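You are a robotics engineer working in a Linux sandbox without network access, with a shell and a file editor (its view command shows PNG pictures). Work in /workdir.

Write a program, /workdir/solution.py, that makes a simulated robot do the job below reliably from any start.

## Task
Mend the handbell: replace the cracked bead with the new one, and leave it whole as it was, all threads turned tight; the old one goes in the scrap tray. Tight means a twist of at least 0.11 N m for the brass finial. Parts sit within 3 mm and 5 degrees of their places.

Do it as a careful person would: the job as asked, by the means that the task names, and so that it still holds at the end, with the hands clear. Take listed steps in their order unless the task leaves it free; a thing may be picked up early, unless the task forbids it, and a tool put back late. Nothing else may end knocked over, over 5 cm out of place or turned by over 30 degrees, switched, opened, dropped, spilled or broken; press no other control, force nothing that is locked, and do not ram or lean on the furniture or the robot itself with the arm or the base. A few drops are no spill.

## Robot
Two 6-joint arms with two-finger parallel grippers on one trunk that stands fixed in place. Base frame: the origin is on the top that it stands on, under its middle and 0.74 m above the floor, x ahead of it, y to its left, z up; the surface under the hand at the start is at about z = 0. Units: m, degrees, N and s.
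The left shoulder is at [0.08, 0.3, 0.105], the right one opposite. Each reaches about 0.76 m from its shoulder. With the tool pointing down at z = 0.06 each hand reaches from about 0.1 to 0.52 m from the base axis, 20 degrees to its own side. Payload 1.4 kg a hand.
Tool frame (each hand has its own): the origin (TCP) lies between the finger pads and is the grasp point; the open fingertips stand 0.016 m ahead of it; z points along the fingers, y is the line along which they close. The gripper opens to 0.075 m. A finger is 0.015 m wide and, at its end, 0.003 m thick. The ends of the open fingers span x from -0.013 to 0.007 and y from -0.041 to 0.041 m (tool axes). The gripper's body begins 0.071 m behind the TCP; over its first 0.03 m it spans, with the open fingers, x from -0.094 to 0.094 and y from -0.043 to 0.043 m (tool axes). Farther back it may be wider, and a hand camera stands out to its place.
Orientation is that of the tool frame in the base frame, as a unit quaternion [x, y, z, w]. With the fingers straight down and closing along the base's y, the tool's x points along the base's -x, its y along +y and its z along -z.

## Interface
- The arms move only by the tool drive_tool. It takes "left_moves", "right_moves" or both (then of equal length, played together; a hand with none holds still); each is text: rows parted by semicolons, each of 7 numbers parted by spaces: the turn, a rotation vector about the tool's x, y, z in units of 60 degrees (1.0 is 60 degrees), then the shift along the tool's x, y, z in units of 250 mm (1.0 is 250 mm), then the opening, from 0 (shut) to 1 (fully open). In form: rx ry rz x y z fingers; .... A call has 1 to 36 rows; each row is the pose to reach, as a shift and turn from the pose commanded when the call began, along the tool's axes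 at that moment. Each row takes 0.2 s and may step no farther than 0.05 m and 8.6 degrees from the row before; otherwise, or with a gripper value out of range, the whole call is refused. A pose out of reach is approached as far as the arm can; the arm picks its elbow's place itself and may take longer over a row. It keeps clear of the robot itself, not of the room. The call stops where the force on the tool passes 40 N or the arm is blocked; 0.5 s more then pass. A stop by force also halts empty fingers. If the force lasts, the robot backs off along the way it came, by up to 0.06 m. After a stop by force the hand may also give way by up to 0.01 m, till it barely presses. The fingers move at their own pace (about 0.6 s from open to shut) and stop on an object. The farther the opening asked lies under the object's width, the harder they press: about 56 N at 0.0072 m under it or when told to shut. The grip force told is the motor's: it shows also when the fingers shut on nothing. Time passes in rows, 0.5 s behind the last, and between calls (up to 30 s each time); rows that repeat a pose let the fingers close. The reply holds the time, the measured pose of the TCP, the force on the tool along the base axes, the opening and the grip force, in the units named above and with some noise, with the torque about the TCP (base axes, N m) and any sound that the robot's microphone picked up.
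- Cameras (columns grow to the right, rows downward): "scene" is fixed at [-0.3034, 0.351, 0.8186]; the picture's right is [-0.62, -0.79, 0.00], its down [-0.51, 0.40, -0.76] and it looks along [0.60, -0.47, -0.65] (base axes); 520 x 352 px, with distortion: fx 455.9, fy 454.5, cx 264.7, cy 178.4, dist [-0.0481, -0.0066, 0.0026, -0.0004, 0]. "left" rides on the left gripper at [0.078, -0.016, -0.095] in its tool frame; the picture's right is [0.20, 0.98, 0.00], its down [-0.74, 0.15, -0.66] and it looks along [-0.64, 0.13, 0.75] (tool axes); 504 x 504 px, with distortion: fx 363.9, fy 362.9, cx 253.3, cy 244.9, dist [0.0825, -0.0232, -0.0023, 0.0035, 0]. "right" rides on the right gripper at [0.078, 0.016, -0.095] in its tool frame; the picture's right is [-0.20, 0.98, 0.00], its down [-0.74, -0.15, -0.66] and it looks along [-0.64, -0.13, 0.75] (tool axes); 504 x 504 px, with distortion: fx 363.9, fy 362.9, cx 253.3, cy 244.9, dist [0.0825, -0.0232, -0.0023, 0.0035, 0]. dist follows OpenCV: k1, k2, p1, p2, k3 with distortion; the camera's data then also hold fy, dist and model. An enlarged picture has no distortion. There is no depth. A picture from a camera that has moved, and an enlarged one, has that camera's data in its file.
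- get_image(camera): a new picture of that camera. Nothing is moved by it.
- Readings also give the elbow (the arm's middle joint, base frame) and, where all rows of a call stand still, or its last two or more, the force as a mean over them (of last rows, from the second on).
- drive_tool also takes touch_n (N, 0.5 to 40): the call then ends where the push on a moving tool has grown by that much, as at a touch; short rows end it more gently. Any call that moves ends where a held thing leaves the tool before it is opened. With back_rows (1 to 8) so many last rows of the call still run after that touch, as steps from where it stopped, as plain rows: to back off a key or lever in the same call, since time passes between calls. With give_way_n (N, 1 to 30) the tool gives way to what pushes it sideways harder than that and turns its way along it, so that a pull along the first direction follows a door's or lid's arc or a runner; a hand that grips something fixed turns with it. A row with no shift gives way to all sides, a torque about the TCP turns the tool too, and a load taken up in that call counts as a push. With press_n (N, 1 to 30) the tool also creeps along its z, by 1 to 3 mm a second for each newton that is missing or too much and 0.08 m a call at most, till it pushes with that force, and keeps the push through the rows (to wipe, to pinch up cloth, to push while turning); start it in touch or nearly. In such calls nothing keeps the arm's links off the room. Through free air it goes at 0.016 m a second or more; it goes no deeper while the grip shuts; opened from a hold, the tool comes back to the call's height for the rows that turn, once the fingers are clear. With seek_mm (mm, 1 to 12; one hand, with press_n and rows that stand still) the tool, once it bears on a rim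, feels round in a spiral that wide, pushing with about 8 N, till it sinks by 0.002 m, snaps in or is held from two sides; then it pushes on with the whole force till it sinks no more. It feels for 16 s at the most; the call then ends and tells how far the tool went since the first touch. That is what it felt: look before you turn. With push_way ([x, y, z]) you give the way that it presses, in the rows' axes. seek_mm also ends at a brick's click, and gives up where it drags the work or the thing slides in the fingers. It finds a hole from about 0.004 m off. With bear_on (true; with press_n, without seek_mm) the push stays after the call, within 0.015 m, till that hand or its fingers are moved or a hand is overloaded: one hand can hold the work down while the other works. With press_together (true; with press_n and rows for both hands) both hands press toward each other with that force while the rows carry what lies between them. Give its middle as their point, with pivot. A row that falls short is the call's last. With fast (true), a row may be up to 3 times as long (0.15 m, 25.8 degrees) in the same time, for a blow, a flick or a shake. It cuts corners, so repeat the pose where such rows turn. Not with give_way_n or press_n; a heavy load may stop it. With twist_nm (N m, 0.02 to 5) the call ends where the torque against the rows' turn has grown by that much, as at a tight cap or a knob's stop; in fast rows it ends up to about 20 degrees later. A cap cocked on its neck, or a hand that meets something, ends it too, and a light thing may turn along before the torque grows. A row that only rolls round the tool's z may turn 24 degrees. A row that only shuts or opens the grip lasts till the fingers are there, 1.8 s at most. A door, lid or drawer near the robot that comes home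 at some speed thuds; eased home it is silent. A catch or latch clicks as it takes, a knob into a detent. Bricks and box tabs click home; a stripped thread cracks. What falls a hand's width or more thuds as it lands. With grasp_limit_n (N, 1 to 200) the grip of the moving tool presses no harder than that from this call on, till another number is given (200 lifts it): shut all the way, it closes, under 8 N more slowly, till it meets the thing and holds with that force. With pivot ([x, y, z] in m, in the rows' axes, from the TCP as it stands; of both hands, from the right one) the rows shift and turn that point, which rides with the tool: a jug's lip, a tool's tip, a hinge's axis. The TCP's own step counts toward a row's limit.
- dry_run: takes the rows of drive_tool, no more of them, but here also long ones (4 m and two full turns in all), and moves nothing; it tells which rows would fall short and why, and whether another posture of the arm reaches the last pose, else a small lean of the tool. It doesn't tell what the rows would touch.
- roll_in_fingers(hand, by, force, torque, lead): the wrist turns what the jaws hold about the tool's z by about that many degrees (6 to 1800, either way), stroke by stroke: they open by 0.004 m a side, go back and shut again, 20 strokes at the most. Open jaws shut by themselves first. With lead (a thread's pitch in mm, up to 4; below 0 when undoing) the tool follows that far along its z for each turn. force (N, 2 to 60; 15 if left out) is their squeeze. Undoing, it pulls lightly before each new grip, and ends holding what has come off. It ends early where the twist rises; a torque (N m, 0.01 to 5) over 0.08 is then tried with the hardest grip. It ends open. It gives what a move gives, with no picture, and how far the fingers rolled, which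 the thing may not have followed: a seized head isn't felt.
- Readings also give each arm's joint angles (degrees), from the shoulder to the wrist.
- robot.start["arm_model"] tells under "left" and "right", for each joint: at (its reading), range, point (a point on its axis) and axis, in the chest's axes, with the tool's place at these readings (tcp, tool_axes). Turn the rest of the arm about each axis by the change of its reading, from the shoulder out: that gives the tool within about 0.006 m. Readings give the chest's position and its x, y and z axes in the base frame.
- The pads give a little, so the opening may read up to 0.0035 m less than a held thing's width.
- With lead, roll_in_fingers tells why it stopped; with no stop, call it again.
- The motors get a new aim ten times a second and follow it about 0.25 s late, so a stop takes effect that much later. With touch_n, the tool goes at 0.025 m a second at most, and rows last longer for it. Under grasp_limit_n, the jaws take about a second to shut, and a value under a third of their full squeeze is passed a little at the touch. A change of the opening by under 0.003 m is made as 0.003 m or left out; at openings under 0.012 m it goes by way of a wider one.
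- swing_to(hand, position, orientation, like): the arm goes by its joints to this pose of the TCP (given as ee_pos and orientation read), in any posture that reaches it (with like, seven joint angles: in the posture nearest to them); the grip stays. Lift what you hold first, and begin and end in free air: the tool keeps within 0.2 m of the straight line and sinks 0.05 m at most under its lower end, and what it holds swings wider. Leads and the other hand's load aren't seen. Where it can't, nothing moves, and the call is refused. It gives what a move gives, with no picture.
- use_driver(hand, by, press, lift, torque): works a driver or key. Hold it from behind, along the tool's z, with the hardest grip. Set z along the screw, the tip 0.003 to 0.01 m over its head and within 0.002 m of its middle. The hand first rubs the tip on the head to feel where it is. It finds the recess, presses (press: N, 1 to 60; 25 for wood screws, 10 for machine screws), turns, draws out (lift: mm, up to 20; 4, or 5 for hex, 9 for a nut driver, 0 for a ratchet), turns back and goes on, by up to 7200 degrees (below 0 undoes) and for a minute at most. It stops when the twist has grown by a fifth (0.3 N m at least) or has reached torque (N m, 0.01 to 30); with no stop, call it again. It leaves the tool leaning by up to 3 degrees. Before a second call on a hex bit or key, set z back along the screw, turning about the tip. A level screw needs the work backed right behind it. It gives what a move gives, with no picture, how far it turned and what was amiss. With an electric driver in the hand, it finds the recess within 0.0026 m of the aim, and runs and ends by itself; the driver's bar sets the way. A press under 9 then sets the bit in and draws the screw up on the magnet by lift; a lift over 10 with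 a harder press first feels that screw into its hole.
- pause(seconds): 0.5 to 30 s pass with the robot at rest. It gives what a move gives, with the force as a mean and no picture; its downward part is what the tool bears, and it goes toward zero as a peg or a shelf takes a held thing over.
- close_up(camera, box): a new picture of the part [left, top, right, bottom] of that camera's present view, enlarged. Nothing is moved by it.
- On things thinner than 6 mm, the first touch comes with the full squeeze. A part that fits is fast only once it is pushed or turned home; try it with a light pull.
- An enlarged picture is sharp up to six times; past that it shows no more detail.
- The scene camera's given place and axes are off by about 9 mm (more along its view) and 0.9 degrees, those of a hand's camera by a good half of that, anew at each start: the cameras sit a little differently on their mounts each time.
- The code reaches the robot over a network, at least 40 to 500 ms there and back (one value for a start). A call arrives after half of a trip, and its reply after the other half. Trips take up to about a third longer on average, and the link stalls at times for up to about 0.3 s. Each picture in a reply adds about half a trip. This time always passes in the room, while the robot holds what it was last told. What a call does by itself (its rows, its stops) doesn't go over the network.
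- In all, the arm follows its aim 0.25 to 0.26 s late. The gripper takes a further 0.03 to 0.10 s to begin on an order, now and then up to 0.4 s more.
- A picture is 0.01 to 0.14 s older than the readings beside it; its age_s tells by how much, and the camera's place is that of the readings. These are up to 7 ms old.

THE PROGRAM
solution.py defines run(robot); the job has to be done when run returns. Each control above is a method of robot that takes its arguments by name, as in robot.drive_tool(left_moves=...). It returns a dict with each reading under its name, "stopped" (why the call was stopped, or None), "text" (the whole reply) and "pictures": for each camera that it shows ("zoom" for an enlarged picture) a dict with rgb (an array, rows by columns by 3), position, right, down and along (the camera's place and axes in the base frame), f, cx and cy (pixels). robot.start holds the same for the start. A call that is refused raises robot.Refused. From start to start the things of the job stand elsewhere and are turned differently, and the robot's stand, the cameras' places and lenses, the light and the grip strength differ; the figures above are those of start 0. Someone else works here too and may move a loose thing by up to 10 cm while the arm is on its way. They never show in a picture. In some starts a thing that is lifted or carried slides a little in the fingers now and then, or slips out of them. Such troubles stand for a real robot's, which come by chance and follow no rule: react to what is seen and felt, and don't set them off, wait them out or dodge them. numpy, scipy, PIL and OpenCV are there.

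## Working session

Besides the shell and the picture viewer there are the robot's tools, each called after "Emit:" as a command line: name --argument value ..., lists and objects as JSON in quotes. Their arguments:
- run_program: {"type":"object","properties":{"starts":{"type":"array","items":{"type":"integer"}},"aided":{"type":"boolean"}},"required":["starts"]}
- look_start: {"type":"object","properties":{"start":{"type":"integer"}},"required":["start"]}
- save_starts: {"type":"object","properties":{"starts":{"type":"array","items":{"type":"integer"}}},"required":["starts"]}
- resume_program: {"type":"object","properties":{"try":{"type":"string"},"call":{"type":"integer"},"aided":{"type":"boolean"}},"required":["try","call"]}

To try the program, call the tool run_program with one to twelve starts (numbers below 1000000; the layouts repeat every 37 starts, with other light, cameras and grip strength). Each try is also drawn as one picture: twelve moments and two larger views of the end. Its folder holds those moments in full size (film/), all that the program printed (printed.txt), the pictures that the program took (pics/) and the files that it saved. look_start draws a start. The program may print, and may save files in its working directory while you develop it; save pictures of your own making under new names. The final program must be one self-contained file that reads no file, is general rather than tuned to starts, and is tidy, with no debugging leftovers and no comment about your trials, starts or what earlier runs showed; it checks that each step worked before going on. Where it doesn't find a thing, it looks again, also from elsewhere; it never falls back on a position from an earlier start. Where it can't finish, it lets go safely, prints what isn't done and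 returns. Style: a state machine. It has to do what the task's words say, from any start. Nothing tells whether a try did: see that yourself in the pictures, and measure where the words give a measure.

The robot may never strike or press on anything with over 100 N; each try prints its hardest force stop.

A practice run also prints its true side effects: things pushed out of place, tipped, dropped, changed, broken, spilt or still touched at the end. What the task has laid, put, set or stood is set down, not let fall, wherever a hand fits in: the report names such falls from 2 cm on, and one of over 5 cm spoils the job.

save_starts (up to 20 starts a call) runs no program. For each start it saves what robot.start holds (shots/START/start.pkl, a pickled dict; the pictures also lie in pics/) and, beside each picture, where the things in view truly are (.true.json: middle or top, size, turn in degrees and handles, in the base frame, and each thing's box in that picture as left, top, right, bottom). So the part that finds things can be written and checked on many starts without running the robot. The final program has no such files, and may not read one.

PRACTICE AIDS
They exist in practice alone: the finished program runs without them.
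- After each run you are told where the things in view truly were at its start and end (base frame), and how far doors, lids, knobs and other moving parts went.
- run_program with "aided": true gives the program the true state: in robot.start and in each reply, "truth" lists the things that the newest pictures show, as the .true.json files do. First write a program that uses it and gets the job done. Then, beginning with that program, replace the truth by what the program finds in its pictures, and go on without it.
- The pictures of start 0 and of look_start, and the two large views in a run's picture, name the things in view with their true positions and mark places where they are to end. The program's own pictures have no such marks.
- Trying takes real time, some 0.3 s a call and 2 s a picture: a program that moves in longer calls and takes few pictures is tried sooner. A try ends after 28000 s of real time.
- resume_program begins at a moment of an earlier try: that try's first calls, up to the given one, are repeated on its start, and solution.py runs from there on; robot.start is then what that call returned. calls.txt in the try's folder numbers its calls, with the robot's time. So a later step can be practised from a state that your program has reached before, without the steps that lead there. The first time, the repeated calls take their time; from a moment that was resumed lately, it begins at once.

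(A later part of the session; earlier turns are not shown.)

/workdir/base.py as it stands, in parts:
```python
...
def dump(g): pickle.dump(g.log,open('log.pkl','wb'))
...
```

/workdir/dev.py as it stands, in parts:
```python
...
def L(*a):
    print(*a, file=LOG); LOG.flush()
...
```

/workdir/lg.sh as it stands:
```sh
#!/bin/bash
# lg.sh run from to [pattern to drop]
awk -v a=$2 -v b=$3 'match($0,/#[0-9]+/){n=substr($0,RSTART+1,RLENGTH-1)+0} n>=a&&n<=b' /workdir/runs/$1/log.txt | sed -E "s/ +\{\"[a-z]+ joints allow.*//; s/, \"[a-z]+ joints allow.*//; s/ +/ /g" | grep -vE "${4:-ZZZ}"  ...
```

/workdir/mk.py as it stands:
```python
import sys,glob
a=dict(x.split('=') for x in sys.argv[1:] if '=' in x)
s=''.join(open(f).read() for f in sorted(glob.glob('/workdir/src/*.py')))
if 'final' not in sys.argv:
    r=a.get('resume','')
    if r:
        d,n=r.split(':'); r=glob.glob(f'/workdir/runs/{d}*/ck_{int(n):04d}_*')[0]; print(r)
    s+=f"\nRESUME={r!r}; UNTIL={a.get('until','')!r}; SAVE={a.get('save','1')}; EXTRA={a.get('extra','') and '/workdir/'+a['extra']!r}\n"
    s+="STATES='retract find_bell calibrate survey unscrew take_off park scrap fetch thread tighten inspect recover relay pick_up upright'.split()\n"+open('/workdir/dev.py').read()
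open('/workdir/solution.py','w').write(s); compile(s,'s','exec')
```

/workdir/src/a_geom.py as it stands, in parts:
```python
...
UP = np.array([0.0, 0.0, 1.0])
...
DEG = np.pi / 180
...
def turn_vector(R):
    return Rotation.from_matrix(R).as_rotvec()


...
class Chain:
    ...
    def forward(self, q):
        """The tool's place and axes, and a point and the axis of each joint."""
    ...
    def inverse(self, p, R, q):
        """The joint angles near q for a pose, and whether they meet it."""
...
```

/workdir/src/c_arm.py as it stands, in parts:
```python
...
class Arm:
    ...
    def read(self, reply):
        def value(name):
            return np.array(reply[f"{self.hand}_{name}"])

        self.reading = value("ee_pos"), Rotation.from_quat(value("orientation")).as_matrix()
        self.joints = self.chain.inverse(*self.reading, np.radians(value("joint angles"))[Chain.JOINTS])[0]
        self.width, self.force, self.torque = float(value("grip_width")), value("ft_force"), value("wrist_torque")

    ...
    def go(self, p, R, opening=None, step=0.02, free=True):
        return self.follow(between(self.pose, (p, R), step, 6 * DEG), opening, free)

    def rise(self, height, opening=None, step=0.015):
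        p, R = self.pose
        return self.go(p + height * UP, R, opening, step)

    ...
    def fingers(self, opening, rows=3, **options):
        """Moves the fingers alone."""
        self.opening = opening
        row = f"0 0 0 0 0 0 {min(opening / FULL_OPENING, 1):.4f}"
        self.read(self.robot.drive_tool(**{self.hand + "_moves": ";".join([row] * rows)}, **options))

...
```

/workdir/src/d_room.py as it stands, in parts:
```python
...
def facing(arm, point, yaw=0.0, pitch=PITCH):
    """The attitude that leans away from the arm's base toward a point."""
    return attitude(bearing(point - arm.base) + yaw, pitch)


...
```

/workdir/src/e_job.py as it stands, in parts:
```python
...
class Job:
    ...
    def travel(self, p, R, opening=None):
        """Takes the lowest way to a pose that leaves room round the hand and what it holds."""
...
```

```bash
cd /workdir && cat src/b_vision.py; cat x3.py; ls runs | tail -12
```

```text
# ---------------------------------------------------------------- the things and their shapes

def lathe(points):
    """The outline of a turned shape from (radius, height) pairs in mm, closed on its axis."""
    return np.array([(0, points[0][1]), *points, (0, points[-1][1])], float) * MM


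def mirrored(lower, height):
    return lathe(lower + [(r, height - z) for r, z in lower[::-1] if 2 * z < height])


BODY = lathe([(38, 0), (35.1, 4.1), (29.8, 12.7), (25.2, 23.6), (22.6, 38), (20.2, 49.5),
              (15.2, 56.6), (8.7, 59.9), (8.5, 62)])
ROD = lathe([(2.4, 62), (2.4, 152.4), (0.8, 154)])
BALL = mirrored([(7.4, 0), (9.6, 2), (11.05, 4), (12.2, 6), (13.25, 9), (13.6, 12)], 24)
FLUTED = mirrored([(7.3, 0), (9.8, 2.5)], 10)
BARREL = mirrored([(7.6, 0), (9, 4), (9.9, 8), (10.2, 12.5)], 25)
FACETED = mirrored([(7.3, 0), (10.2, 1.8), (11.95, 4.5), (12.35, 7.5)], 15)
KNOB = lathe([(7, 0), (7, 2.6), (12.1, 7.4), (12.15, 16.8), (10.1, 20.7), (5.3, 23.7), (1.4, 24)])
SHOULDER, TIP, HOLE = BODY[-1, 1], ROD[-1, 1], 4.0 * MM

# Hue and its tolerance in degrees, and the least saturation.
HUES = {"gold": (43, 12, 0.36), "orange": (21, 12, 0.45), "green": (140, 35, 0.22),
        "purple": (272, 28, 0.25), "red": (0, 11, 0.4)}


# ---------------------------------------------------------------- seeing

def sample(image, pixels):
    grid = pixels.reshape(len(pixels), -1, 2).astype("f4")
    values = cv2.remap(image, grid, None, cv2.INTER_LINEAR, borderMode=cv2.BORDER_REPLICATE)
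    return values.reshape(pixels.shape[:-1] + image.shape[2:])


def colour_cast(picture):
    rgb = picture["rgb"].reshape(-1, 3).astype("f4") + 1
    grey = rgb[(rgb.min(1) > 0.72 * rgb.max(1)) & (rgb.mean(1) > 70) & (rgb.max(1) < 250)]
    return np.median(grey / grey.mean(1, keepdims=True), 0) if len(grey) > 500 else np.ones(3, "f4")


def camera_pose(picture):
    axes = np.array([picture["right"], picture["down"], picture["along"]]).T
    return np.array(picture["position"]), Rotation.from_matrix(axes).as_matrix()


class View:
    """A picture without distortion or colour cast, and where it was taken from."""

    def __init__(self, picture, cast):
        rgb = np.ascontiguousarray(picture["rgb"])
        self.f, self.centre = picture["f"], np.array([picture["cx"], picture["cy"]], float)
        self.size = np.array(rgb.shape[1::-1])
        if "dist" in picture:
            given, ideal = (np.array([[self.f, 0, self.centre[0]], [0, fy, self.centre[1]], [0, 0, 1]])
                            for fy in (picture["fy"], self.f))
            maps = cv2.initUndistortRectifyMap(given, np.array(picture["dist"], float), None, ideal,
                                               rgb.shape[1::-1], cv2.CV_32FC1)
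            rgb = cv2.remap(rgb, *maps, cv2.INTER_CUBIC, borderMode=cv2.BORDER_REPLICATE)
        self.rgb = ((rgb.astype("f4") + 1) / cast).astype("f4")
        self.grey = self.rgb.mean(2)
        self.pos, self.R = camera_pose(picture)
        self.joints = None
        self.colours = {}

    def pixel(self, points):
        d = (points - self.pos) @ self.R
        return self.centre + self.f * d[..., :2] / np.maximum(d[..., 2:], 1e-3)

    def ray(self, pixels):
        d = (np.asarray(pixels) - self.centre) / self.f
        return unit(np.concatenate([d, np.ones_like(d[..., :1])], -1) @ self.R.T)

    def on_level(self, pixels, height):
        d = self.ray(pixels)
        return self.pos + d * (height - self.pos[2]) / np.minimum(d[..., 2:], -1e-3)

    def holds(self, pixels, border=3):
        return ((pixels > border) & (pixels < self.size - 1 - border)).all(-1)

    def frame(self, points):
        """The square to enlarge in order to see the points."""
        pixels = np.clip(self.pixel(points), 0, self.size)
        half = int(np.clip(np.ptp(pixels, axis=0).max() / 2, self.size.max() / 10, self.size.min() / 2))
        x, y = np.clip((pixels.min(0) + pixels.max(0)) / 2, half, self.size - half).astype(int).tolist()
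        return [x - half, y - half, x + half, y + half]

    def colour(self, name):
        """How well each pixel matches the colour, from 0 to 1."""
        if name not in self.colours:
            hsv = cv2.cvtColor(cv2.GaussianBlur(self.rgb, (0, 0), 0.7), cv2.COLOR_RGB2HSV)
            hue, tolerance, saturation = HUES[name]
            off = np.abs((hsv[..., 0] - hue + 180) % 360 - 180)
            self.colours[name] = (np.clip((tolerance - off) / 4 + 0.5, 0, 1)
                                  * np.clip((hsv[..., 1] - saturation) / 0.16 + 0.5, 0, 1)
                                  * np.clip((hsv[..., 2] - 15) / 10, 0, 1)).astype("f4")
        return self.colours[name]

    def silhouette(self, shapes, foot, axis):
        mask = np.zeros(self.grey.shape, "u1")
        angles = np.linspace(0, 2 * np.pi, 40, endpoint=False)
        ring = np.c_[np.cos(angles), np.sin(angles)] @ across(axis).T
        for outline, _ in shapes:
            rings = self.pixel(foot + outline[:, 0, None, None] * ring + outline[:, 1, None, None] * axis)
            rings = np.round(np.clip(rings, -5000, 5000) * 8).astype("i4")
            for k in range(len(outline) - 1):
                cv2.fillConvexPoly(mask, cv2.convexHull(rings[k:k + 2].reshape(-1, 2)), 1, shift=3)
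        return mask


def contour(outline, foot, axis, eye, step):
    """Points on the rim of a turned shape as the eye sees it, and their outward normals."""
    height = (eye - foot) @ axis
    toward = eye - foot - height * axis
    distance, toward = norm(toward), unit(toward)
    edges = np.diff(outline, axis=0)
    lengths = np.linalg.norm(edges, axis=1)
    normals = np.c_[edges[:, 1], -edges[:, 0]] / lengths[:, None]
    grazing = ((outline[:-1] - [0, height]) * normals).sum(1) / (normals[:, 0] * distance + 1e-12)
    angles = np.arccos(np.clip(grazing, -1, 1))
    rows = []
    for k, edge in enumerate(edges):
        if abs(grazing[k]) < 1:
            count = int(lengths[k] / step + 0.7)
            rows += [(*(outline[k] + (i + 0.5) / count * edge), angles[k], *normals[k]) for i in range(count)]
        if k and edges[k - 1, 0] * edge[1] > edges[k - 1, 1] * edge[0]:
            sweep = angles[k] - angles[k - 1]
            count = int(abs(sweep) * outline[k, 0] / step + 0.6)
            for i in range(count):
                angle = angles[k - 1] + (i + 0.5) / count * sweep
                normal = np.array([height - outline[k, 1], outline[k, 0] - distance * np.cos(angle)])
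                rows.append((*outline[k], angle, *(normal * np.sign(normal @ (normals[k] + normals[k - 1])))))
    rows = np.array(rows).reshape(-1, 5)
    r, z, angle, outward, upward = np.vstack([rows, rows * [1, 1, -1, 1, 1]]).T[:, :, None]
    radial = np.cos(angle) * toward + np.sin(angle) * np.cross(axis, toward)
    return foot + r * radial + z * axis, unit(outward * radial + upward * axis)


def hole_rim(outline, foot, axis, eye):
    """Points round the mouth of a bead's hole on the side of the eye, and their outward normals."""
    angles = np.linspace(0, 2 * np.pi, 24, endpoint=False)
    outward = np.c_[np.cos(angles), np.sin(angles)] @ across(axis).T
    middle = foot + outline[-1, 1] / 2 * axis
    return middle + np.sign((eye - middle) @ axis) * (middle - foot) + HOLE * outward, outward


def colour_edges(view, colour, pixels, normals, reach, width):
    """How far along each normal the colour ends, in pixels, and whether it clearly does."""
    half = int(width)
    steps = np.arange(-int(reach) - half, int(reach) + half + 1)
    sums = np.cumsum(sample(view.colour(colour), pixels[:, None] + steps[:, None] * normals[:, None]), 1)
    drop = (2 * sums[:, half:-half] - sums[:, :-2 * half] - sums[:, 2 * half:]) / half
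    steps = steps[half:-half]
    best = np.argmax(drop - 0.15 * (steps / reach) ** 2, 1)
    return steps[best] + 0.5, drop[np.arange(len(best)), best] > 0.5


def sharp_edges(view, pixels, normals, reach, width):
    """How far along each normal lies a sharp edge with calm beyond it, for the best shift of the whole rim."""
    half = int(2 * (reach + 2 * width)) + 14
    steps = np.arange(-half, half + 1) / 2
    lines, aside = pixels[:, None] + steps[:, None] * normals[:, None], normals[:, None, ::-1] * [1.2, -1.2]
    rgb = np.mean([sample(view.rgb, lines + k * aside) for k in (-1, 0, 1)], 0)
    step = np.linalg.norm(rgb[:, 4:] - rgb[:, :-4], axis=2) / (40 + (rgb[:, 4:] + rgb[:, :-4]).mean(2) / 2)
    sums = np.cumsum(step, 1)
    calm = np.maximum(step[:, :-12] - (sums[:, 12:] - sums[:, 4:-8]) / 8, 0)
    strength, steps = calm / (calm + 0.15), steps[2:-14]
    spots = np.arange(len(pixels))
    grid = np.linspace(-reach, reach, 2 * int(2 * reach / width) + 1)
    shifts = np.array([(u, v) for u in grid for v in grid if np.hypot(u, v) <= reach])
    near = cv2.dilate(strength.astype("f4"), np.ones((1, 2 * int(width / 2) + 1), "u1"))
    votes = near[spots, np.round(2 * (shifts @ normals.T - steps[0])).astype(int)].sum(1)
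    expected = normals @ shifts[np.argmax(votes * (1 - 0.1 * (shifts ** 2).sum(1) / reach ** 2))]
    best = np.argmax(strength * np.exp(-0.5 * ((steps - expected[:, None]) / width) ** 2), 1)
    around = np.clip(best[:, None] + np.arange(-3, 4), 0, len(steps) - 1)
    weights = step[spots[:, None], around] ** 2 + 1e-9
    return (weights * steps[around]).sum(1) / weights.sum(1), calm[spots, best] > 0.04


def find_edges(view, shapes, foot, axis, reach, hidden, by_colour):
    """Rim points of the shapes that the picture should show, their normals, their matches and which are clear."""
    covered, rims = view.silhouette(shapes, foot, axis), []
    scale = view.f / norm(foot + shapes[-1][0][-1, 1] / 2 * axis - view.pos)
    for outline, colour in shapes:
        points, outward = contour(outline, foot, axis, view.pos, float(np.clip(4 / scale, 0.7 * MM, 2 * MM)))
        rims.append((points, outward, colour, True))
        if len(shapes) == 1 and outline[-2, 0] > HOLE and not by_colour:
            rims.append((*hole_rim(outline, foot, axis, view.pos), colour, False))
    found = []
    for points, outward, colour, outer in rims:
        pixels = view.pixel(points)
        normals = unit(view.pixel(points + 1e-4 * outward) - pixels)
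        seen = view.holds(pixels, 5)
        if seen.any():
            seen &= (sample(hidden, pixels) == 0) & ((sample(covered, pixels + 2 * normals) == 0) | (not outer))
        if seen.any() and (colour in HUES or len(shapes) == 1):
            found.append([points[seen], pixels[seen], normals[seen], np.full(seen.sum(), outer)])
            if by_colour:
                found[-1] += colour_edges(view, colour, pixels[seen], normals[seen], max(reach * scale, 3), max(4, MM * scale))
    if not found:
        return None
    points, pixels, normals, outer, *matches = (np.concatenate(column) for column in zip(*found))
    offsets, clear = matches or sharp_edges(view, pixels, normals, max(reach * scale, 1.5), max(0.4 * MM * scale, 1.5))
    return points, normals, offsets, clear, outer


def spread(point, foot, shift, tilt):
    """The covariance of the foot and lean of an upright thing that comes of a shift and of a tilt about a point."""
    turns = np.vstack([np.cross(np.eye(3), foot - point).T, np.cross(np.eye(3), UP).T[:2]])
    return tilt ** 2 * turns @ turns.T + np.diag([shift ** 2] * 3 + [0, 0])


class Sighting:
    """The pose of a turned thing as a picture gives it, and the share of its rim that matched."""

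    def __init__(self, view, foot, axis, covariance, matched, share):
        self.view, self.foot, self.axis, self.covariance = view, foot, axis, covariance
        self.matched, self.share = matched, share


def fit(view, shapes, foot, axis, shift, tilt, reach, hidden):
    """Fits the rims of turned shapes to a picture, from a guess within about reach.

    The guess counts for as much as the covariance of its shift and the spread of its tilt say.
    """
    height = np.mean([outline[:, 1].mean() for outline, _ in shapes])
    middle, guess, upright = foot + height * axis, foot + height * axis, axis
    scale = view.f / norm(middle - view.pos)
    fine = max(0.5, 0.2 * MM * scale)
    stiffness = np.diag([0, 0, 0, tilt ** -2, tilt ** -2, (fine / 2) ** -2])
    stiffness[:3, :3] = np.linalg.inv(shift)
    stages = [(reach, False)] if shapes[0][1] not in HUES else [(way, True) for way in np.geomspace(reach, 2.5 * MM, int(reach / 0.002) or 1)]
    for reach, by_colour in stages + [(2.5 * MM, False), (MM, False), (0.4 * MM, False)]:
        edges = find_edges(view, shapes, middle - height * axis, axis, reach, hidden, by_colour)
        if edges is None or edges[3].sum() < 8:
            return None
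        points, normals, offsets, clear, outer = edges
        lean, arms, pixels = across(axis), points - middle, view.pixel(points)
        moves = [np.broadcast_to(e, arms.shape) for e in np.eye(3)] + [np.cross(np.cross(axis, e), arms) for e in lean.T]
        J = np.array([((view.pixel(points + 1e-5 * move) - pixels) * normals).sum(1) / 1e-5 for move in moves] + [outer]).T
        drift, change = np.r_[middle - guess, -upright @ lean, 0], np.zeros(6)
        blur = 2.5 * fine if by_colour else fine
        for k in range(7):
            tolerance = max(1.5 * blur, reach * scale * 0.6 ** k)
            weights = clear * 0.1 / blur ** 2 / (1 + ((J @ change - offsets) / tolerance) ** 2) ** 2
            information = J.T @ (weights[:, None] * J) + stiffness
            change = np.linalg.solve(information, J.T @ (weights * offsets) - stiffness @ drift)
        middle, axis = middle + change[:3], unit(axis + lean @ change[3:5])
    to_foot = np.eye(5, 6)
    to_foot[:3, 3:5] = -height * lean
    matched = clear & (np.abs(J @ change - offsets) < 2 * fine)
    return Sighting(view, middle - height * axis, axis, to_foot @ np.linalg.inv(information) @ to_foot.T,
                    int(matched.sum()), float(matched.mean()))


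def likeness(view, shapes, places):
    """How much the picture looks as if coloured shapes stood upright at each of the places."""
    rays = unit(places - view.pos)
    side = unit(np.cross(rays, UP))
    above, scores = np.cross(side, rays), []
    for outline, colour in shapes:
        if colour not in HUES or outline[:, 0].max() < 5 * MM:
            continue
        height = outline[[0, -1], 1].mean()
        radius, middles = np.interp(height, outline[1:-1, 1], outline[1:-1, 0]), places + height * UP
        inner, outer = [0 * side, 0.65 * side, -0.65 * side], [1.7 * side, -1.7 * side]
        if len(shapes) == 1:
            inner, outer = inner + [0.55 * above, -0.55 * above], outer + [1.7 * above, -1.7 * above]
        inside, outside = (np.mean([sample(view.colour(colour), view.pixel(middles + radius * way)) for way in ways], 0)
                           for ways in (inner, outer))
        scores.append(view.holds(view.pixel(middles)) * (inside - outside))
    return np.mean(scores, 0)


def silver_likeness(view, shapes, places):
    """How much the picture shows a dark hole in a bright colourless ring at each of the places."""
    top = places + shapes[0][0][-1, 1] * UP
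    rgb = cv2.GaussianBlur(view.rgb, (0, 0), max(0.8 * MM * view.f / norm(top.mean((0, 1)) - view.pos), 0.3))
    ring = np.array([sample(rgb, view.pixel(top + 0.006 * heading(k * np.pi / 4))) for k in range(8)])
    colour, hole = ring.mean(0), sample(rgb, view.pixel(top - MM * UP)).mean(-1)
    contrast = (np.sort(ring.mean(-1), 0)[1] - hole) / (colour.mean(-1) + 20)
    return view.holds(view.pixel(top)) * np.minimum(3 * contrast, 1) * (np.ptp(colour, axis=-1) < 0.2 * colour.max(-1))


def candidates(view, shapes, centre, extent, hidden=None):
    """The likeliest places of upright shapes on the table round a centre, best first."""
    offsets = np.arange(-extent, extent, 1.5 * MM if len(shapes) == 1 else 3 * MM)
    grid = flat(centre) + np.dstack([*np.meshgrid(offsets, offsets), np.zeros((len(offsets),) * 2)])
    score = (likeness if shapes[0][1] in HUES else silver_likeness)(view, shapes, grid)
    score, found = cv2.GaussianBlur(score.astype("f4"), (0, 0), 0.8), []
    if hidden is not None:
        score[sample(hidden, view.pixel(grid + shapes[0][0][-1, 1] / 2 * UP)) > 0] = 0
    while score.max() > 0.35 and len(found) < 6:
        found.append(grid[np.unravel_index(score.argmax(), score.shape)])
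        score[np.linalg.norm(grid - found[-1], axis=2) < 0.02] = 0
    return found


def tray_middle(view):
    """The middle of the red tray, if the picture shows all of it."""
    mask = cv2.morphologyEx((view.colour("red") > 0.5).astype("u1"), cv2.MORPH_CLOSE, np.ones((5, 5), "u1"))
    for blob in cv2.findContours(mask, cv2.RETR_EXTERNAL, cv2.CHAIN_APPROX_NONE)[0]:
        pixels = blob[:, 0].astype(float)
        if len(pixels) < 40 or not view.holds(pixels, 1).all():
            continue
        middle, sides, _ = cv2.minAreaRect(view.on_level(pixels, 0.013)[:, :2].astype("f4"))
        if 0.065 < min(sides) < 0.135 and 0.095 < max(sides) < 0.17 and norm(middle) < 0.6:
            return flat(middle)
    return None


def find_fingertip(view, guess, closing):
    """The pixel of the point of a dark finger, looked for round a guess of its place."""
    ahead = unit(np.cross(closing, guess - view.pos))
    ahead *= np.sign(view.pixel(guess)[1] - view.pixel(guess + MM * ahead)[1])
    steps = np.arange(-170, 170) * 0.1 * MM
    pixels = view.pixel(guess + steps[None, :, None] * closing - steps[:, None, None] * ahead)
    grey = sample(view.grey, pixels)
    dark, light = np.percentile(grey[-30:], 15), np.median(grey[:170])
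    mask = cv2.morphologyEx((grey < dark + 0.4 * (light - dark)).astype("u1"), cv2.MORPH_OPEN, np.ones((7, 7), "u1"))
    count, labels, boxes, _ = cv2.connectedComponentsWithStats(mask)
    if count < 2 or light < 1.5 * dark:
        return None
    finger = np.bincount(labels[-1], minlength=count)[1:].argmax() + 1
    top = boxes[finger, cv2.CC_STAT_TOP]
    if not 6 < top < 310 or not 15 < (labels[top + 12] == finger).sum() < 70:
        return None
    return pixels[top, int(np.flatnonzero(labels[top + 12] == finger).mean())]
j=JOB; arm=j.arm
low,high=j.stroke_range()
def tr():
    arm.look(); f=SPY.truth['brass finial']; b=SPY.truth['brass bell']
    return f"fin z {f['centre'][2]} yaw {f['yaw']} bell yaw {b['yaw']} tilt {b['tilt']} rel {(f['yaw']-b['yaw'])%360}"
_d=arm.drive
def drive(poses,opening=None,**k):
    r=_d(poses,opening,**k)
    if 'press_n' in k: L('T',tr())
    return r
arm.drive=drive
for stroke in range(2):
    j.grip_finial(high); c=j.held_pose()[0]; L('T start',tr())
    t,tw=arm.press_and_turn(15,c,low-high,14*DEG,0.6); L('T',t/DEG,tw)
j.let_go(0.015)
024_start1
024_start3
025_start3
026_start3
027_start1
028_start36
029_start1
029_start11
029_start3
029_start36
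030_start3
031_start3
```

```bash
cd /workdir && W=200 ./lg.sh 031_start3 0 9999 "fit|dry" | head -90
```

```text
 #454 drive r 17 p[349.9 -96. 205.4] w44.1 F[6.5 2.9 3.9] Tz0.08 
 bell [ 345.1 -101.7 -0. ] err[-5.9 -1.7 -0. ] tilt 0 yaw -155.0 finial z 0.158 yaw 11.0
 #456 drive r 3 p[350.8 -97.3 167.3] w44.1 F[5.4 3.8 2.3] Tz0.04 
 #457 drive r 17 p[355. -96.4 166.5] w44.1 F[-5.6 -2.3 -2.4] Tz-0.05 
 bell [ 345.4 -101.5 -0.7] err[-5.6 -1.5 -0.7] tilt 0 yaw -155.0 finial z 0.158 yaw 11.0
 #459 drive r 3 {'grasp_limit_n': 40} p[354.3 -96.9 166.6] w23.2 F[-6.2 -3.5 0.3] Tz-0.07 
T start fin z 0.158 yaw 11.0 bell yaw -155.0 tilt 0 rel 166.0
 #461 drive r 5 {'press_n': 15} p[353. -95.9 165.1] w23.2 F[ 1. -1. 17.6] Tz0.06 
T fin z 0.158 yaw -1.0 bell yaw -155.0 tilt 0 rel 154.0
 #463 drive r 3 {'press_n': 15} p[352.4 -96.4 165.5] w23.2 F[ 0.2 -1.4 16.4] Tz0.10 
T fin z 0.158 yaw -15.0 bell yaw -155.0 tilt 0 rel 140.0
 #465 drive r 3 {'press_n': 15} p[351.6 -96.6 165.6] w23.2 F[ 0.3 -2.6 16.5] Tz0.10 
T fin z 0.158 yaw -28.0 bell yaw -155.0 tilt 0 rel 127.0
 #467 drive r 3 {'press_n': 15} p[350.9 -96.5 165.6] w23.2 F[-1.4 -2.3 19. ] Tz0.08 
T fin z 0.158 yaw -41.0 bell yaw -155.0 tilt 0 rel 114.0
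 #469 drive r 3 {'press_n': 15} p[350.1 -96.5 165.6] w23.2 F[-0.9 -0.8 17.6] Tz0.11 
T fin z 0.158 yaw -54.0 bell yaw -155.0 tilt 0 rel 101.0
 #471 drive r 3 {'press_n': 15} p[349.8 -96. 165.4] w23.2 F[-2.3 -1.9 18.2] Tz0.05 
T fin z 0.158 yaw -67.0 bell yaw -155.0 tilt 0 rel 88.0
 #473 drive r 3 {'press_n': 15} p[349.3 -95.9 165.5] w23.2 F[-5.1 -4. 13.6] Tz0.11 
T fin z 0.158 yaw -80.0 bell yaw -156.0 tilt 0 rel 76.0
 #475 drive r 3 {'press_n': 15} p[348.9 -95.1 164.6] w23.2 F[-5.2 -3.1 18.6] Tz0.05 
T fin z 0.158 yaw -93.0 bell yaw -156.0 tilt 0 rel 63.0
 #477 drive r 3 {'press_n': 15} p[348.9 -94.6 164.5] w23.2 F[-4.7 -3. 17.1] Tz0.07 
T fin z 0.158 yaw -107.0 bell yaw -156.0 tilt 0 rel 49.0
 #479 drive r 3 {'press_n': 15} p[348.3 -93.6 164.2] w23.2 F[-4.3 -2.3 16.4] Tz0.10 
T fin z 0.158 yaw -120.0 bell yaw -156.0 tilt 0 rel 36.0
 #481 drive r 3 {'press_n': 15} p[348.2 -93. 163.8] w23.2 F[-3.4 -1.8 17.9] Tz0.10 
T fin z 0.158 yaw -133.0 bell yaw -156.0 tilt 0 rel 23.0
 #483 drive r 3 {'press_n': 15} p[348.4 -92. 163. ] w23.2 F[-2.9 -1.6 14.4] Tz0.14 
T fin z 0.158 yaw -146.0 bell yaw -156.0 tilt 0 rel 10.0
T -158.16030587538654 [np.float64(0.06), np.float64(0.1), np.float64(0.1), np.float64(0.08), np.float64(0.11), np.float64(0.05), np.float64(0.11), np.float64(0.05), np.float64(0.07), np.float64(0.1), 
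 #485 drive r 28 p[354.6 -95.6 166.3] w44.2 F[-5.8 -1.5 -3.1] Tz-0.01 
 bell [ 346. -101.3 -0.9] err[-6. -1.3 -0.9] tilt 0 yaw -156.0 finial z 0.158 yaw -147.0
 #487 drive r 2 p[356.3 -95. 166.1] w44.2 F[-6.5 -2.5 -3.5] Tz-0.10 
 #488 drive r 3 {'grasp_limit_n': 40} p[355.2 -95. 166.1] w23.2 F[2.6 1.6 3.7] Tz-0.11 
T start fin z 0.158 yaw -147.0 bell yaw -156.0 tilt 0 rel 9.0
 #490 drive r 5 {'press_n': 15} p[354. -95. 164.5] w23.2 F[ 0.5 -1.2 17.5] Tz0.05 
T fin z 0.158 yaw -158.0 bell yaw -156.0 tilt 0 rel 358.0
 #492 drive r 3 {'press_n': 15} p[353.5 -95.3 164.5] w23.2 F[-1.4 -3.5 15.5] Tz0.10 
T fin z 0.158 yaw -171.0 bell yaw -156.0 tilt 0 rel 345.0
 #494 drive r 3 {'press_n': 15} p[352.9 -95.6 164.6] w23.2 F[ 0.1 -2.2 17. ] Tz0.20 
T fin z 0.158 yaw 177.0 bell yaw -156.0 tilt 0 rel 333.0
 #496 drive r 3 {'press_n': 15} p[352.6 -93.3 164.6] w23.2 F[-0.9 -2. 16.8] Tz0.23 
T fin z 0.158 yaw 165.0 bell yaw -161.0 tilt 0 rel 326.0
 #498 drive r 3 {'press_n': 15} p[355.7 -88.8 164.8] w23.2 F[-1.2 -0.7 15.7] Tz0.19 
T fin z 0.158 yaw 153.0 bell yaw -172.0 tilt 0 rel 325.0
 #500 drive r 3 {'press_n': 15} p[360.6 -84.9 164.8] w23.1 F[-4.1 -3.1 11.8] Tz0.28 
T fin z 0.158 yaw 140.0 bell yaw 175.0 tilt 0 rel 325.0
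T -77.39241397125105 [np.float64(0.05), np.float64(0.1), np.float64(0.2), np.float64(0.23), np.float64(0.19), np.float64(0.28)]
 #502 drive r 8 p[362.1 -85. 177.5] w38.1 F[-5.8 -1.7 -4.3] Tz-0.07 
```

```bash
cd /workdir && W=200 ./lg.sh 029_start11 280 345 "dry" | head -120
```

```text
 #280 fit purplex1 d[0.9 0.3 0.2] axis[0. 0.] n190 share 0.98
 part new bead [ 312.2 -212.3 0.2] err[0.2 0.7 0.2] tilt 0 yaw -53.0
 #281 drive r 2 p[ 308.6 -211.6 20.5] w41.3 F[-5.1 -1.8 -0.6] Tz0.03
 #282 fit purplex1 d[ 0.3 -0.5 0.2] axis[0. 0.] n192 share 0.99
 part new bead [ 312.5 -212.8 0.2] err[0.5 0.2 0.2] tilt 0 yaw -53.0
 #283 drive r 2 p[ 309.4 -212.6 20.9] w41.3 F[-2.5 -0.3 -1.7] Tz-0.03
 #284 drive r 3 {'grasp_limit_n': 25} p[ 309.7 -211.9 21.5] w26.2 F[0. 0.2 0.6] Tz-0.04
 #285 drive r 4 p[ 309.7 -210. 55.5] w26.2 F[ 0.9 -0.6 -3.2] Tz0.01
 #286 fit purplex1 d[-0.1 0.1 0. ] axis[0.2 0. ] n142 share 0.98
 held new bead [ 4.2 0.1 21.3] [-19.6 -0.3 -53.8] err[-0.1 0.7 0.2] tilt 0 yaw -53.0
== #286 thread t=462 held=new bead stack=0
 #289 drive r 16 p[ 311.9 -103.7 190. ] w26.2 F[4.3 5. 3.7] Tz-0.09
 #290 fit purplex1 d[0.7 0.1 1.3] axis[0.1 0. ] n137 share 0.91
 held new bead [ 3.2 0. 20.3] [-19.5 -0.2 -53.9] err[-0.3 2.6 1.6] tilt 0 yaw -20.0
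 #291 fit goldx2 d[2.3 2.4 0.2] axis[-0.1 0.1] n274 share 1.00
 bell [316.5 -99.1 0.2] err[2.5 2.9 0.2] tilt 0 yaw -78.0 finial z 0.012 yaw -96.0
 #292 drive r 4 p[ 315.1 -100.5 179.1] w26.2 F[ 0.2 -0.6 2.9] Tz-0.09
 #293 drive r 5 p[ 313.6 -100.4 168.2] w26.2 F[3. 2.5 3.1] Tz0.01
 #294 drive r 11 p[ 313.4 -101.2 92.6] w26.2 F[ 0.1 -1.1 3.4] Tz-0.08
 #295 drive r 13 p[ 315.4 -100. 193.4] w41.3 F[-4.3 -3.2 -4.9] Tz-0.03
 #296 fit purplex1 d[ 0.3 -1.5 0.5] axis[ 0.1 -0. ] n169 share 0.90
== #296 fetch t=478 held=None stack=1
 #298 drive r 3 p[314.3 -99.4 193.8] w33.1 F[-4. -2.5 -2.3] Tz-0.01
 #300 drive r 14 p[117.1 36.2 52.3] w33.1 F[-0.1 -4.2 -0.8] Tz-0.08
 #301 fit silverx1 d[ 0. -1. 0.4] axis[-0. -0.] n121 share 0.90
 part lower silver bead [116.9 39. 0.4] err[0.9 8. 0.4] tilt 0 yaw -32.0
 #302 drive r 6 p[115.2 32.5 19.6] w33.1 F[-0.2 1. 10.4] Tz-0.05
 #303 fit silverx1 d[-0.8 0. 0.5] axis[-0. -0.] n129 share 0.95
 part lower silver bead [116.1 39. 0.5] err[0.1 8. 0.5] tilt 0 yaw -32.0
 #304 drive r 2 p[114.5 32.9 19.8] w33.1 F[ 1.3 0.3 10.5] Tz-0.03
 #305 fit silverx1 d[-0.4 0.2 0.5] axis[-0. -0.] n127 share 0.95
 part lower silver bead [115.6 39.2 0.5] err[-0.4 8.2 0.5] tilt 0 yaw -32.0
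 #306 drive r 2 p[114.5 32.9 19.8] w33.1 F[ 1.6 0.6 10.4] Tz-0.02
 #307 fit silverx1 d[0. 0. 0.5] axis[-0. -0.] n128 share 0.96
 part lower silver bead [115.7 39.3 0.5] err[-0.3 8.3 0.5] tilt 0 yaw -32.0
 #308 drive r 2 p[114.5 32.9 19.8] w33.0 F[ 2.4 1.3 10. ] Tz-0.01
 #309 drive r 3 {'grasp_limit_n': 25} p[114.5 33.8 19.6] w19.1 F[1.3 0.1 9.2] Tz-0.01
 #310 drive r 4 p[114.5 34. 53.5] w18.7 F[ 0.9 0.8 -4.3] Tz0.00
 #311 fit silverx1 d[ 1.2 -0.3 0.3] axis[ 0. -0.1] n93 share 0.85
 held lower silver bead [ 0.3 0. 19.7] [-19.3 -0.3 -53.9] err[-1.7 9. 1.6] tilt 0 yaw -33.0
== #311 thread t=495 held=lower silver bead stack=1
 #314 drive r 15 p[ 314.9 -104.1 189.6] w18.7 F[-3. -2.5 -3.9] Tz-0.07
 #315 fit silverx1 d[-0.2 -0.4 -0.5] axis[-0.9 -0.3] n97 share 0.99
 held lower silver bead [ 0.9 0. 20. ] [-18.9 -0.4 -54.1] err[ 3.5 4.4 -0.7] tilt 1 yaw -75.0
 #316 fit purplex3 d[ 0.2 -1. 0.2] axis[-0.1 0.2] n231 share 1.00
 bell [ 316.7 -100.1 0.2] err[2.7 1.9 0.2] tilt 0 yaw -78.0 finial z 0.012 yaw -96.0
 #317 drive r 4 p[ 312.3 -101.9 177.1] w18.7 F[3.6 2.1 2.6] Tz0.03
 #318 drive r 2 p[ 313.9 -101.8 178.1] w18.7 F[-3.5 -2.7 -3.2] Tz0.00
 #319 drive r 2 p[ 312.2 -102. 177.6] w18.7 F[3.9 2.3 3.9] Tz0.00
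 #320 drive r 5 p[ 310.9 -103.7 169.8] w18.7 F[0.8 1.1 9.1] Tz-0.02
 #321 drive r 9 p[ 309.6 -105.2 107.9] w18.7 F[-1.9 1.3 2.2] Tz-0.04
 #322 drive r 12 p[ 309.5 -104.3 190.2] w33.8 F[-4.4 -4.5 -4.5] Tz-0.06 ['heard: thud']
 #323 fit silverx1 d[0.5 0.2 1.5] axis[0. 0.] n24 share 0.19
!! trouble the lower silver bead is not seen on the rod
== #323 recover t=511 held=None stack=2
 #324 drive r 2 p[ 308.9 -104.2 193.3] w33.8 F[-1.9 -2.6 -3.5] Tz0.01
 #325 drive r 2 p[ 308.6 -104.6 194.1] w33.8 F[5.2 2.6 3.1] Tz0.02
 #328 drive r 4 p[ 285.8 -122.8 205.5] w33.8 F[4. 3.2 3.4] Tz-0.04
 #329 fit purplex3 d[0.8 0.9 0.1] axis[-0.1 0.1] n235 share 0.93
 bell [317.5 -99.2 0.1] err[2.5 2.8 0.1] tilt 0 yaw -78.0 finial z 0.012 yaw -96.0
 #330 fit silverx1 d[ 0.3 -0.2 0.5] axis[ 0. -0.] n17 share 0.13
 #333 drive r 9 p[ 311. -137.5 204.8] w33.8 F[1.2 1.9 2.7] Tz-0.05
 #334 fit purplex3 d[0.8 1.4 0.1] axis[-0. -0.] n231 share 0.93
 bell [318.3 -97.8 0.1] err[3.3 4.2 0.1] tilt 0 yaw -78.0 finial z 0.012 yaw -96.0
 #335 fit silverx1 d[0.3 0.2 1. ] axis[0. 0.] n13 share 0.10
 #338 drive r 16 p[278.9 -95.3 204.8] w33.8 F[-0.7 -3. -3. ] Tz0.07
 #339 fit purplex3 d[-1.5 -2.1 0.1] axis[-0. 0.2] n230 share 0.91
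 bell [ 316.8 -100. 0.1] err[1.8 2. 0.1] tilt 0 yaw -78.0 finial z 0.012 yaw -96.0
 #340 fit silverx1 d[0. 0.2 0. ] axis[-0. 0.] n17 share 0.13
== #340 fetch t=525 held=None stack=1
 #342 drive r 14 p[ 232. -380.8 223.2] w33.8 F[-0.7 0.9 -3.2] Tz-0.09
 #345 drive r 17 p[ 146. -172.9 225.6] w33.8 F[1.1 1.6 2.7] Tz-0.03
```

```bash
cd /workdir && ls runs/029_start3 | grep -v -E "^(fit|raw|ck)_" ; cat > x4.py <<'EOF'
j=JOB; arm=j.arm
spot=j.new.last_seen; R=facing(arm,spot)
j.travel(spot+0.04*UP,R,0.03)
arm.fingers(0.0)
arm.go(spot+0.02*UP,R)
DATA=[]
def send(aim,n=4):
    a=arm.aim
    numbers=[*turn_vector(a[1].T@aim[1])/(60*DEG),*a[1].T@(aim[0]-a[0])/0.25,0]
    row=" ".join(f"{x:.6f}" for x in numbers)
    r=j.robot.drive_tool(**{arm.hand+"_moves":";".join([row]*2)})
    assert not r['stopped']
    r=j.robot.pause(seconds=1.0)
    arm.read(r); arm.aim=aim
    qa=arm.chain.inverse(*aim,arm.joints)[0]
    p,Rr,pts,ax=arm.chain.forward(arm.joints)
    J=np.vstack([np.cross(ax,p-pts).T,ax.T])
    tau=J.T@np.r_[arm.force,arm.torque]
    DATA.append((qa,arm.joints.copy(),tau,arm.force,arm.torque,J))
    L('T',np.round((qa-arm.joints)/DEG,2).tolist(),np.round(tau,2).tolist(),arm.force)
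for k in range(8):
    send((arm.aim[0]-0.002*UP,arm.aim[1]))
    if arm.force[2]>15: break
q0=arm.chain.inverse(*arm.aim,arm.joints)[0]
for i,d in enumerate([0.8,0.4,0.5,3,3,4]):
    for s in (1,-1,0):
        q=q0.copy(); q[i]+=s*d*DEG
        send(arm.chain.forward(q)[:2])
pickle.dump(DATA,open('k.pkl','wb'))
arm.rise(0.04)
EOF
python mk.py resume=029_start3:450 extra=x4.py save=0
```

```text
calls.txt
film
film.png
fits.pkl
log.txt
pics
printed.txt
solution.py
/workdir/runs/029_start3/ck_0450_inspect.pkl
```

Emit:
resume_program --try "029_start3" --call 450 --aided true

```text
start 3: the program ran to its end; ended at 760 s after 3 calls; force stops 1, the hardest at 61 N; side effects: bl finial is still touched; picture: runs/032_start3/film.png
truly, at the start (base frame, m): brass bell middle [0.337, -0.097, 0.077], turned -151.0 degrees; new bead middle [0.308, -0.19, 0.012], turned -121.0 degrees; silver fluted bead middle [0.337, -0.097, 0.091], turned -151.0 degrees; green barrel bead middle [0.337, -0.097, 0.108], turned -151.0 degrees; orange faceted bead middle [0.337, -0.097, 0.128], turned -151.0 degrees; brass finial middle [0.337, -0.097, 0.158], turned -151.0 degrees; cracked bead middle [0.337, -0.097, 0.074], turned -151.0 degrees; scrap top [0.285, 0.037, 0.004], turned 43.0 degrees; teal stone middle [0.37, 0.395, 0.009], turned -90.0 degrees; blue stone middle [0.37, 0.455, 0.008], turned -90.0 degrees; pink bead stock jar middle [0.63, -0.46, 0.054], turned -81.0 degrees; scrap tray middle [0.285, 0.037, 0.012], turned 43.0 degrees; leaflet middle [0.598, 0.046, 0.133], turned -91.0 degrees; leaflet middle [0.594, 0.64, 0.133], turned -90.0 degrees
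truly, at the end (base frame, m): brass bell middle [0.355, -0.098, 0.079], turned -155.0 degrees; new bead middle [0.355, -0.098, 0.076], turned -97.0 degrees; silver fluted bead middle [0.356, -0.097, 0.093], turned -156.0 degrees; green barrel bead middle [0.357, -0.097, 0.11], turned -151.0 degrees; orange faceted bead middle [0.358, -0.096, 0.13], turned -142.0 degrees; silver fluted bead middle [0.358, -0.096, 0.143], turned -145.0 degrees; brass finial middle [0.359, -0.095, 0.16], turned 11.0 degrees; cracked bead middle [0.29, 0.035, 0.016], turned -135.0 degrees; scrap top [0.285, 0.037, 0.004], turned 43.0 degrees; scrap tray middle [0.285, 0.037, 0.012], turned 43.0 degrees; white stone middle [0.305, 0.395, 0.007], turned -90.0 degrees; red stone middle [0.305, 0.455, 0.009], turned -90.0 degrees; teal stone middle [0.37, 0.395, 0.009], turned -90.0 degrees; leaflet middle [0.598, 0.046, 0.133], turned -91.0 degrees; blue stone middle [0.37, 0.455, 0.008], turned -90.0 degrees; gilt collar middle [0.333, 0.64, 0.019], turned -90.0 degrees
calls 453 t 760 cpu 0 last
```

```bash
cd /workdir && W=220 ./lg.sh 032_start3 0 9999 | head; W=200 ./lg.sh 029_start3 440 460 dry
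```

```text
 #451 drive r 3 p[351.9 -95. 186.3] w31.1 F[-4.7 -3. -4.4] Tz-0.02 
 #453 drive r 24 p[355.3 -89.5 107.4] w31.1 F[-0.9 -1. 8.4] Tz-0.03 stopped in row 22 (right hand): the force on the tool passed its limit at 61 N (the readings are from after the stop); the commanded pose is now the mea
Traceback (most recent call last):
 File "solution.py", line 1576, in run
 if EXTRA: exec(open(EXTRA).read(), globals())
 ~~~~^^^^^^^^^^^^^^^^^^^^^^^^^^^^^^^
 File "<string>", line 3, in <module>
 File "solution.py", line 927, in travel
 return arm.follow(poses, opening)
 ~~~~~~~~~~^^^^^^^^^^^^^^^^
== #450 inspect t=752 held=None stack=6
 #453 drive r 18 p[ 319. -118.2 205.5] w38.1 F[5. 2.3 4.1] Tz0.08
 #454 fit goldx8 d[ 1.1 -0.6 0.1] axis[-0.1 0. ] n259 share 0.95
 bell [ 345.5 -102. 0.1] err[-5.5 -2. 0.1] tilt 0 yaw -155.0 finial z 0.158 yaw 11.0
 #455 fit goldx1 d[-0.2 0.1 0.1] axis[0. 0.] n145 share 0.95
 #457 drive r 13 p[ 241.4 -384.3 226.5] w38.1 F[-0.7 1.2 -2.5] Tz-0.03
```

View /workdir/runs/032_start3/film.png

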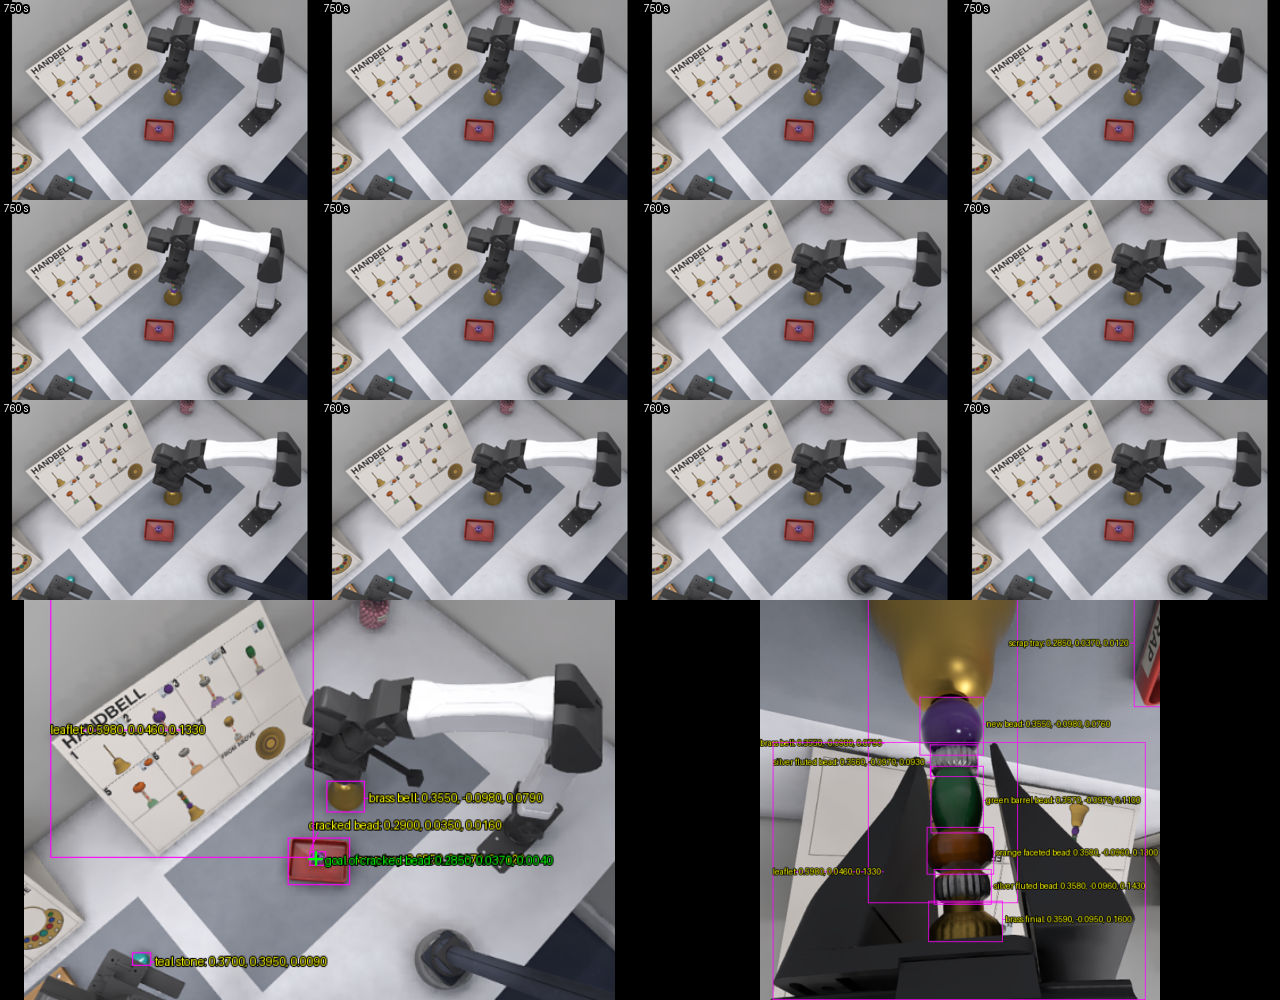

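```bash
cd /workdir && sed -i 's/^spot=j.new.last_seen;/arm.go(arm.pose[0]-[0.03,0.02,-0.02],facing(arm,j.bell)); spot=np.array([0.30,-0.22,0]);/' x4.py && python mk.py resume=029_start3:450 extra=x4.py save=0
```

```text
/workdir/runs/029_start3/ck_0450_inspect.pkl
```

Emit:
resume_program --try "029_start3" --call 450 --aided true

```text
start 3: the program ran to its end; ended at 821 s after 49 calls; force stops 0; side effects: none; picture: runs/033_start3/film.png
truly, at the start (base frame, m): brass bell middle [0.337, -0.097, 0.077], turned -151.0 degrees; new bead middle [0.308, -0.19, 0.012], turned -121.0 degrees; silver fluted bead middle [0.337, -0.097, 0.091], turned -151.0 degrees; green barrel bead middle [0.337, -0.097, 0.108], turned -151.0 degrees; orange faceted bead middle [0.337, -0.097, 0.128], turned -151.0 degrees; brass finial middle [0.337, -0.097, 0.158], turned -151.0 degrees; cracked bead middle [0.337, -0.097, 0.074], turned -151.0 degrees; scrap top [0.285, 0.037, 0.004], turned 43.0 degrees; teal stone middle [0.37, 0.395, 0.009], turned -90.0 degrees; blue stone middle [0.37, 0.455, 0.008], turned -90.0 degrees; pink bead stock jar middle [0.63, -0.46, 0.054], turned -81.0 degrees; scrap tray middle [0.285, 0.037, 0.012], turned 43.0 degrees; leaflet middle [0.598, 0.046, 0.133], turned -91.0 degrees; leaflet middle [0.594, 0.64, 0.133], turned -90.0 degrees
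truly, at the end (base frame, m): brass bell middle [0.351, -0.1, 0.077], turned -155.0 degrees; new bead middle [0.351, -0.1, 0.074], turned -98.0 degrees; silver fluted bead middle [0.351, -0.101, 0.091], turned -156.0 degrees; green barrel bead middle [0.351, -0.1, 0.109], turned -151.0 degrees; orange faceted bead middle [0.351, -0.1, 0.129], turned -142.0 degrees; silver fluted bead middle [0.351, -0.1, 0.141], turned -144.0 degrees; brass finial middle [0.351, -0.1, 0.158], turned 11.0 degrees; cracked bead middle [0.29, 0.035, 0.016], turned -135.0 degrees; scrap top [0.285, 0.037, 0.004], turned 43.0 degrees; white stone middle [0.305, 0.395, 0.007], turned -90.0 degrees; red stone middle [0.305, 0.455, 0.009], turned -90.0 degrees; scrap tray middle [0.285, 0.037, 0.012], turned 43.0 degrees; teal stone middle [0.37, 0.395, 0.009], turned -90.0 degrees; blue stone middle [0.37, 0.455, 0.008], turned -90.0 degrees; gilt collar middle [0.333, 0.64, 0.019], turned -90.0 degrees; leaflet middle [0.598, 0.046, 0.133], turned -91.0 degrees
calls 499 t 821 cpu 0 last
```

```bash
cd /workdir && grep -E "^T|Trace|Error" runs/033_start3/log.txt
```

```text
T [-0.05, 0.25, 0.2, -0.78, -0.29, -0.6] [0.28, -1.59, -1.63, -0.03, -0.12, 0.06] [-1.2  0.9  7.4]
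T [-0.06, 0.61, 0.3, -1.13, -0.31, -0.6] [0.38, -2.99, -3.24, -0.28, -0.19, 0.08] [-1.4  1.2 13.4]
T [-0.0, 0.7, 0.55, -1.58, -0.29, -0.67] [0.07, -4.18, -3.52, 0.48, -0.04, 0.08] [-5.2 -1.2 20. ]
T [0.33, 0.81, 0.48, -1.49, -0.24, -0.43] [-0.73, -3.8, -2.82, 0.7, 0.39, 0.0] [-5.2 -4.4 18.4]
T [-0.09, 0.68, 0.62, -1.67, 0.61, -0.38] [0.3, -3.83, -2.85, 0.7, -0.18, 0.05] [-6.3 -0.9 18.5]
T [-0.04, 0.99, 0.3, -1.33, 0.07, -0.4] [-0.08, -3.91, -3.38, 0.41, -0.04, 0.04] [-4.4 -1.8 18.8]
T [-0.05, 0.74, 0.57, -1.55, 0.03, -0.43] [-0.16, -4.25, -3.1, 0.81, 0.06, 0.07] [-6.6 -2.6 20.6]
T [0.14, 0.56, 0.4, -1.43, 0.11, -0.38] [0.0, -3.25, -2.7, 0.4, -0.02, 0.09] [-4.2 -1.1 15.6]
T [0.06, 0.97, 0.21, -1.23, 0.1, -0.32] [-0.23, -5.08, -4.89, 0.09, 0.1, 0.03] [-3.7 -2.  23.8]
T [0.01, 0.79, 0.56, -1.04, 0.1, -0.38] [0.13, -4.39, -3.55, 0.51, -0.11, 0.09] [-6.  -1.3 20.8]
T [0.06, 0.45, 0.43, -1.9, 0.16, -0.34] [-0.14, -2.88, -1.84, 0.82, 0.1, 0.04] [-5.5 -2.2 14.4]
T [0.06, 0.84, 0.39, -1.4, 0.12, -0.32] [-0.07, -4.74, -4.44, 0.18, -0.01, 0.05] [-4.  -1.5 22.3]
T [-0.0, 0.89, 0.41, 1.41, 0.11, -0.4] [-0.12, -4.17, -4.74, -0.61, 0.0, 0.06] [-0.3 -0.4 18.3]
T [-0.02, 0.81, 0.32, -4.19, 0.09, -0.28] [0.03, -4.0, -2.2, 1.46, -0.08, 0.05] [-9.3 -3.  20.7]
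T [-0.24, 0.7, 0.5, -1.53, -0.16, -0.35] [-0.36, -4.06, -2.9, 0.84, 0.19, -0.06] [-6.3 -3.7 19.8]
T [-0.1, 0.78, 0.48, -1.53, 2.36, -0.47] [0.31, -3.69, -2.67, 0.81, -0.25, 0.06] [-6.5 -1.  18.3]
T [-0.2, 0.98, 0.3, -1.3, -2.73, -0.38] [-0.35, -4.59, -4.34, 0.15, 0.31, -0.02] [-3.5 -2.3 21.6]
T [0.03, 0.92, 0.3, -1.26, 0.23, -0.25] [-0.21, -4.38, -4.38, -0.08, 0.06, 0.02] [-2.5 -1.6 20.2]
T [-0.02, 0.62, 0.43, -1.44, -0.38, 1.07] [-0.25, -4.15, -2.94, 0.89, 0.2, -0.22] [-6.5 -3.9 20.3]
T [0.05, 1.01, 0.26, -1.34, 0.8, -1.37] [0.08, -4.73, -4.55, 0.08, -0.12, 0.17] [-3.9 -0.5 22.1]
T [-0.18, 0.92, 0.32, -1.35, 0.01, 0.64] [0.03, -4.47, -3.6, 0.61, -0.02, -0.13] [-5.9 -2.5 21.5]
```

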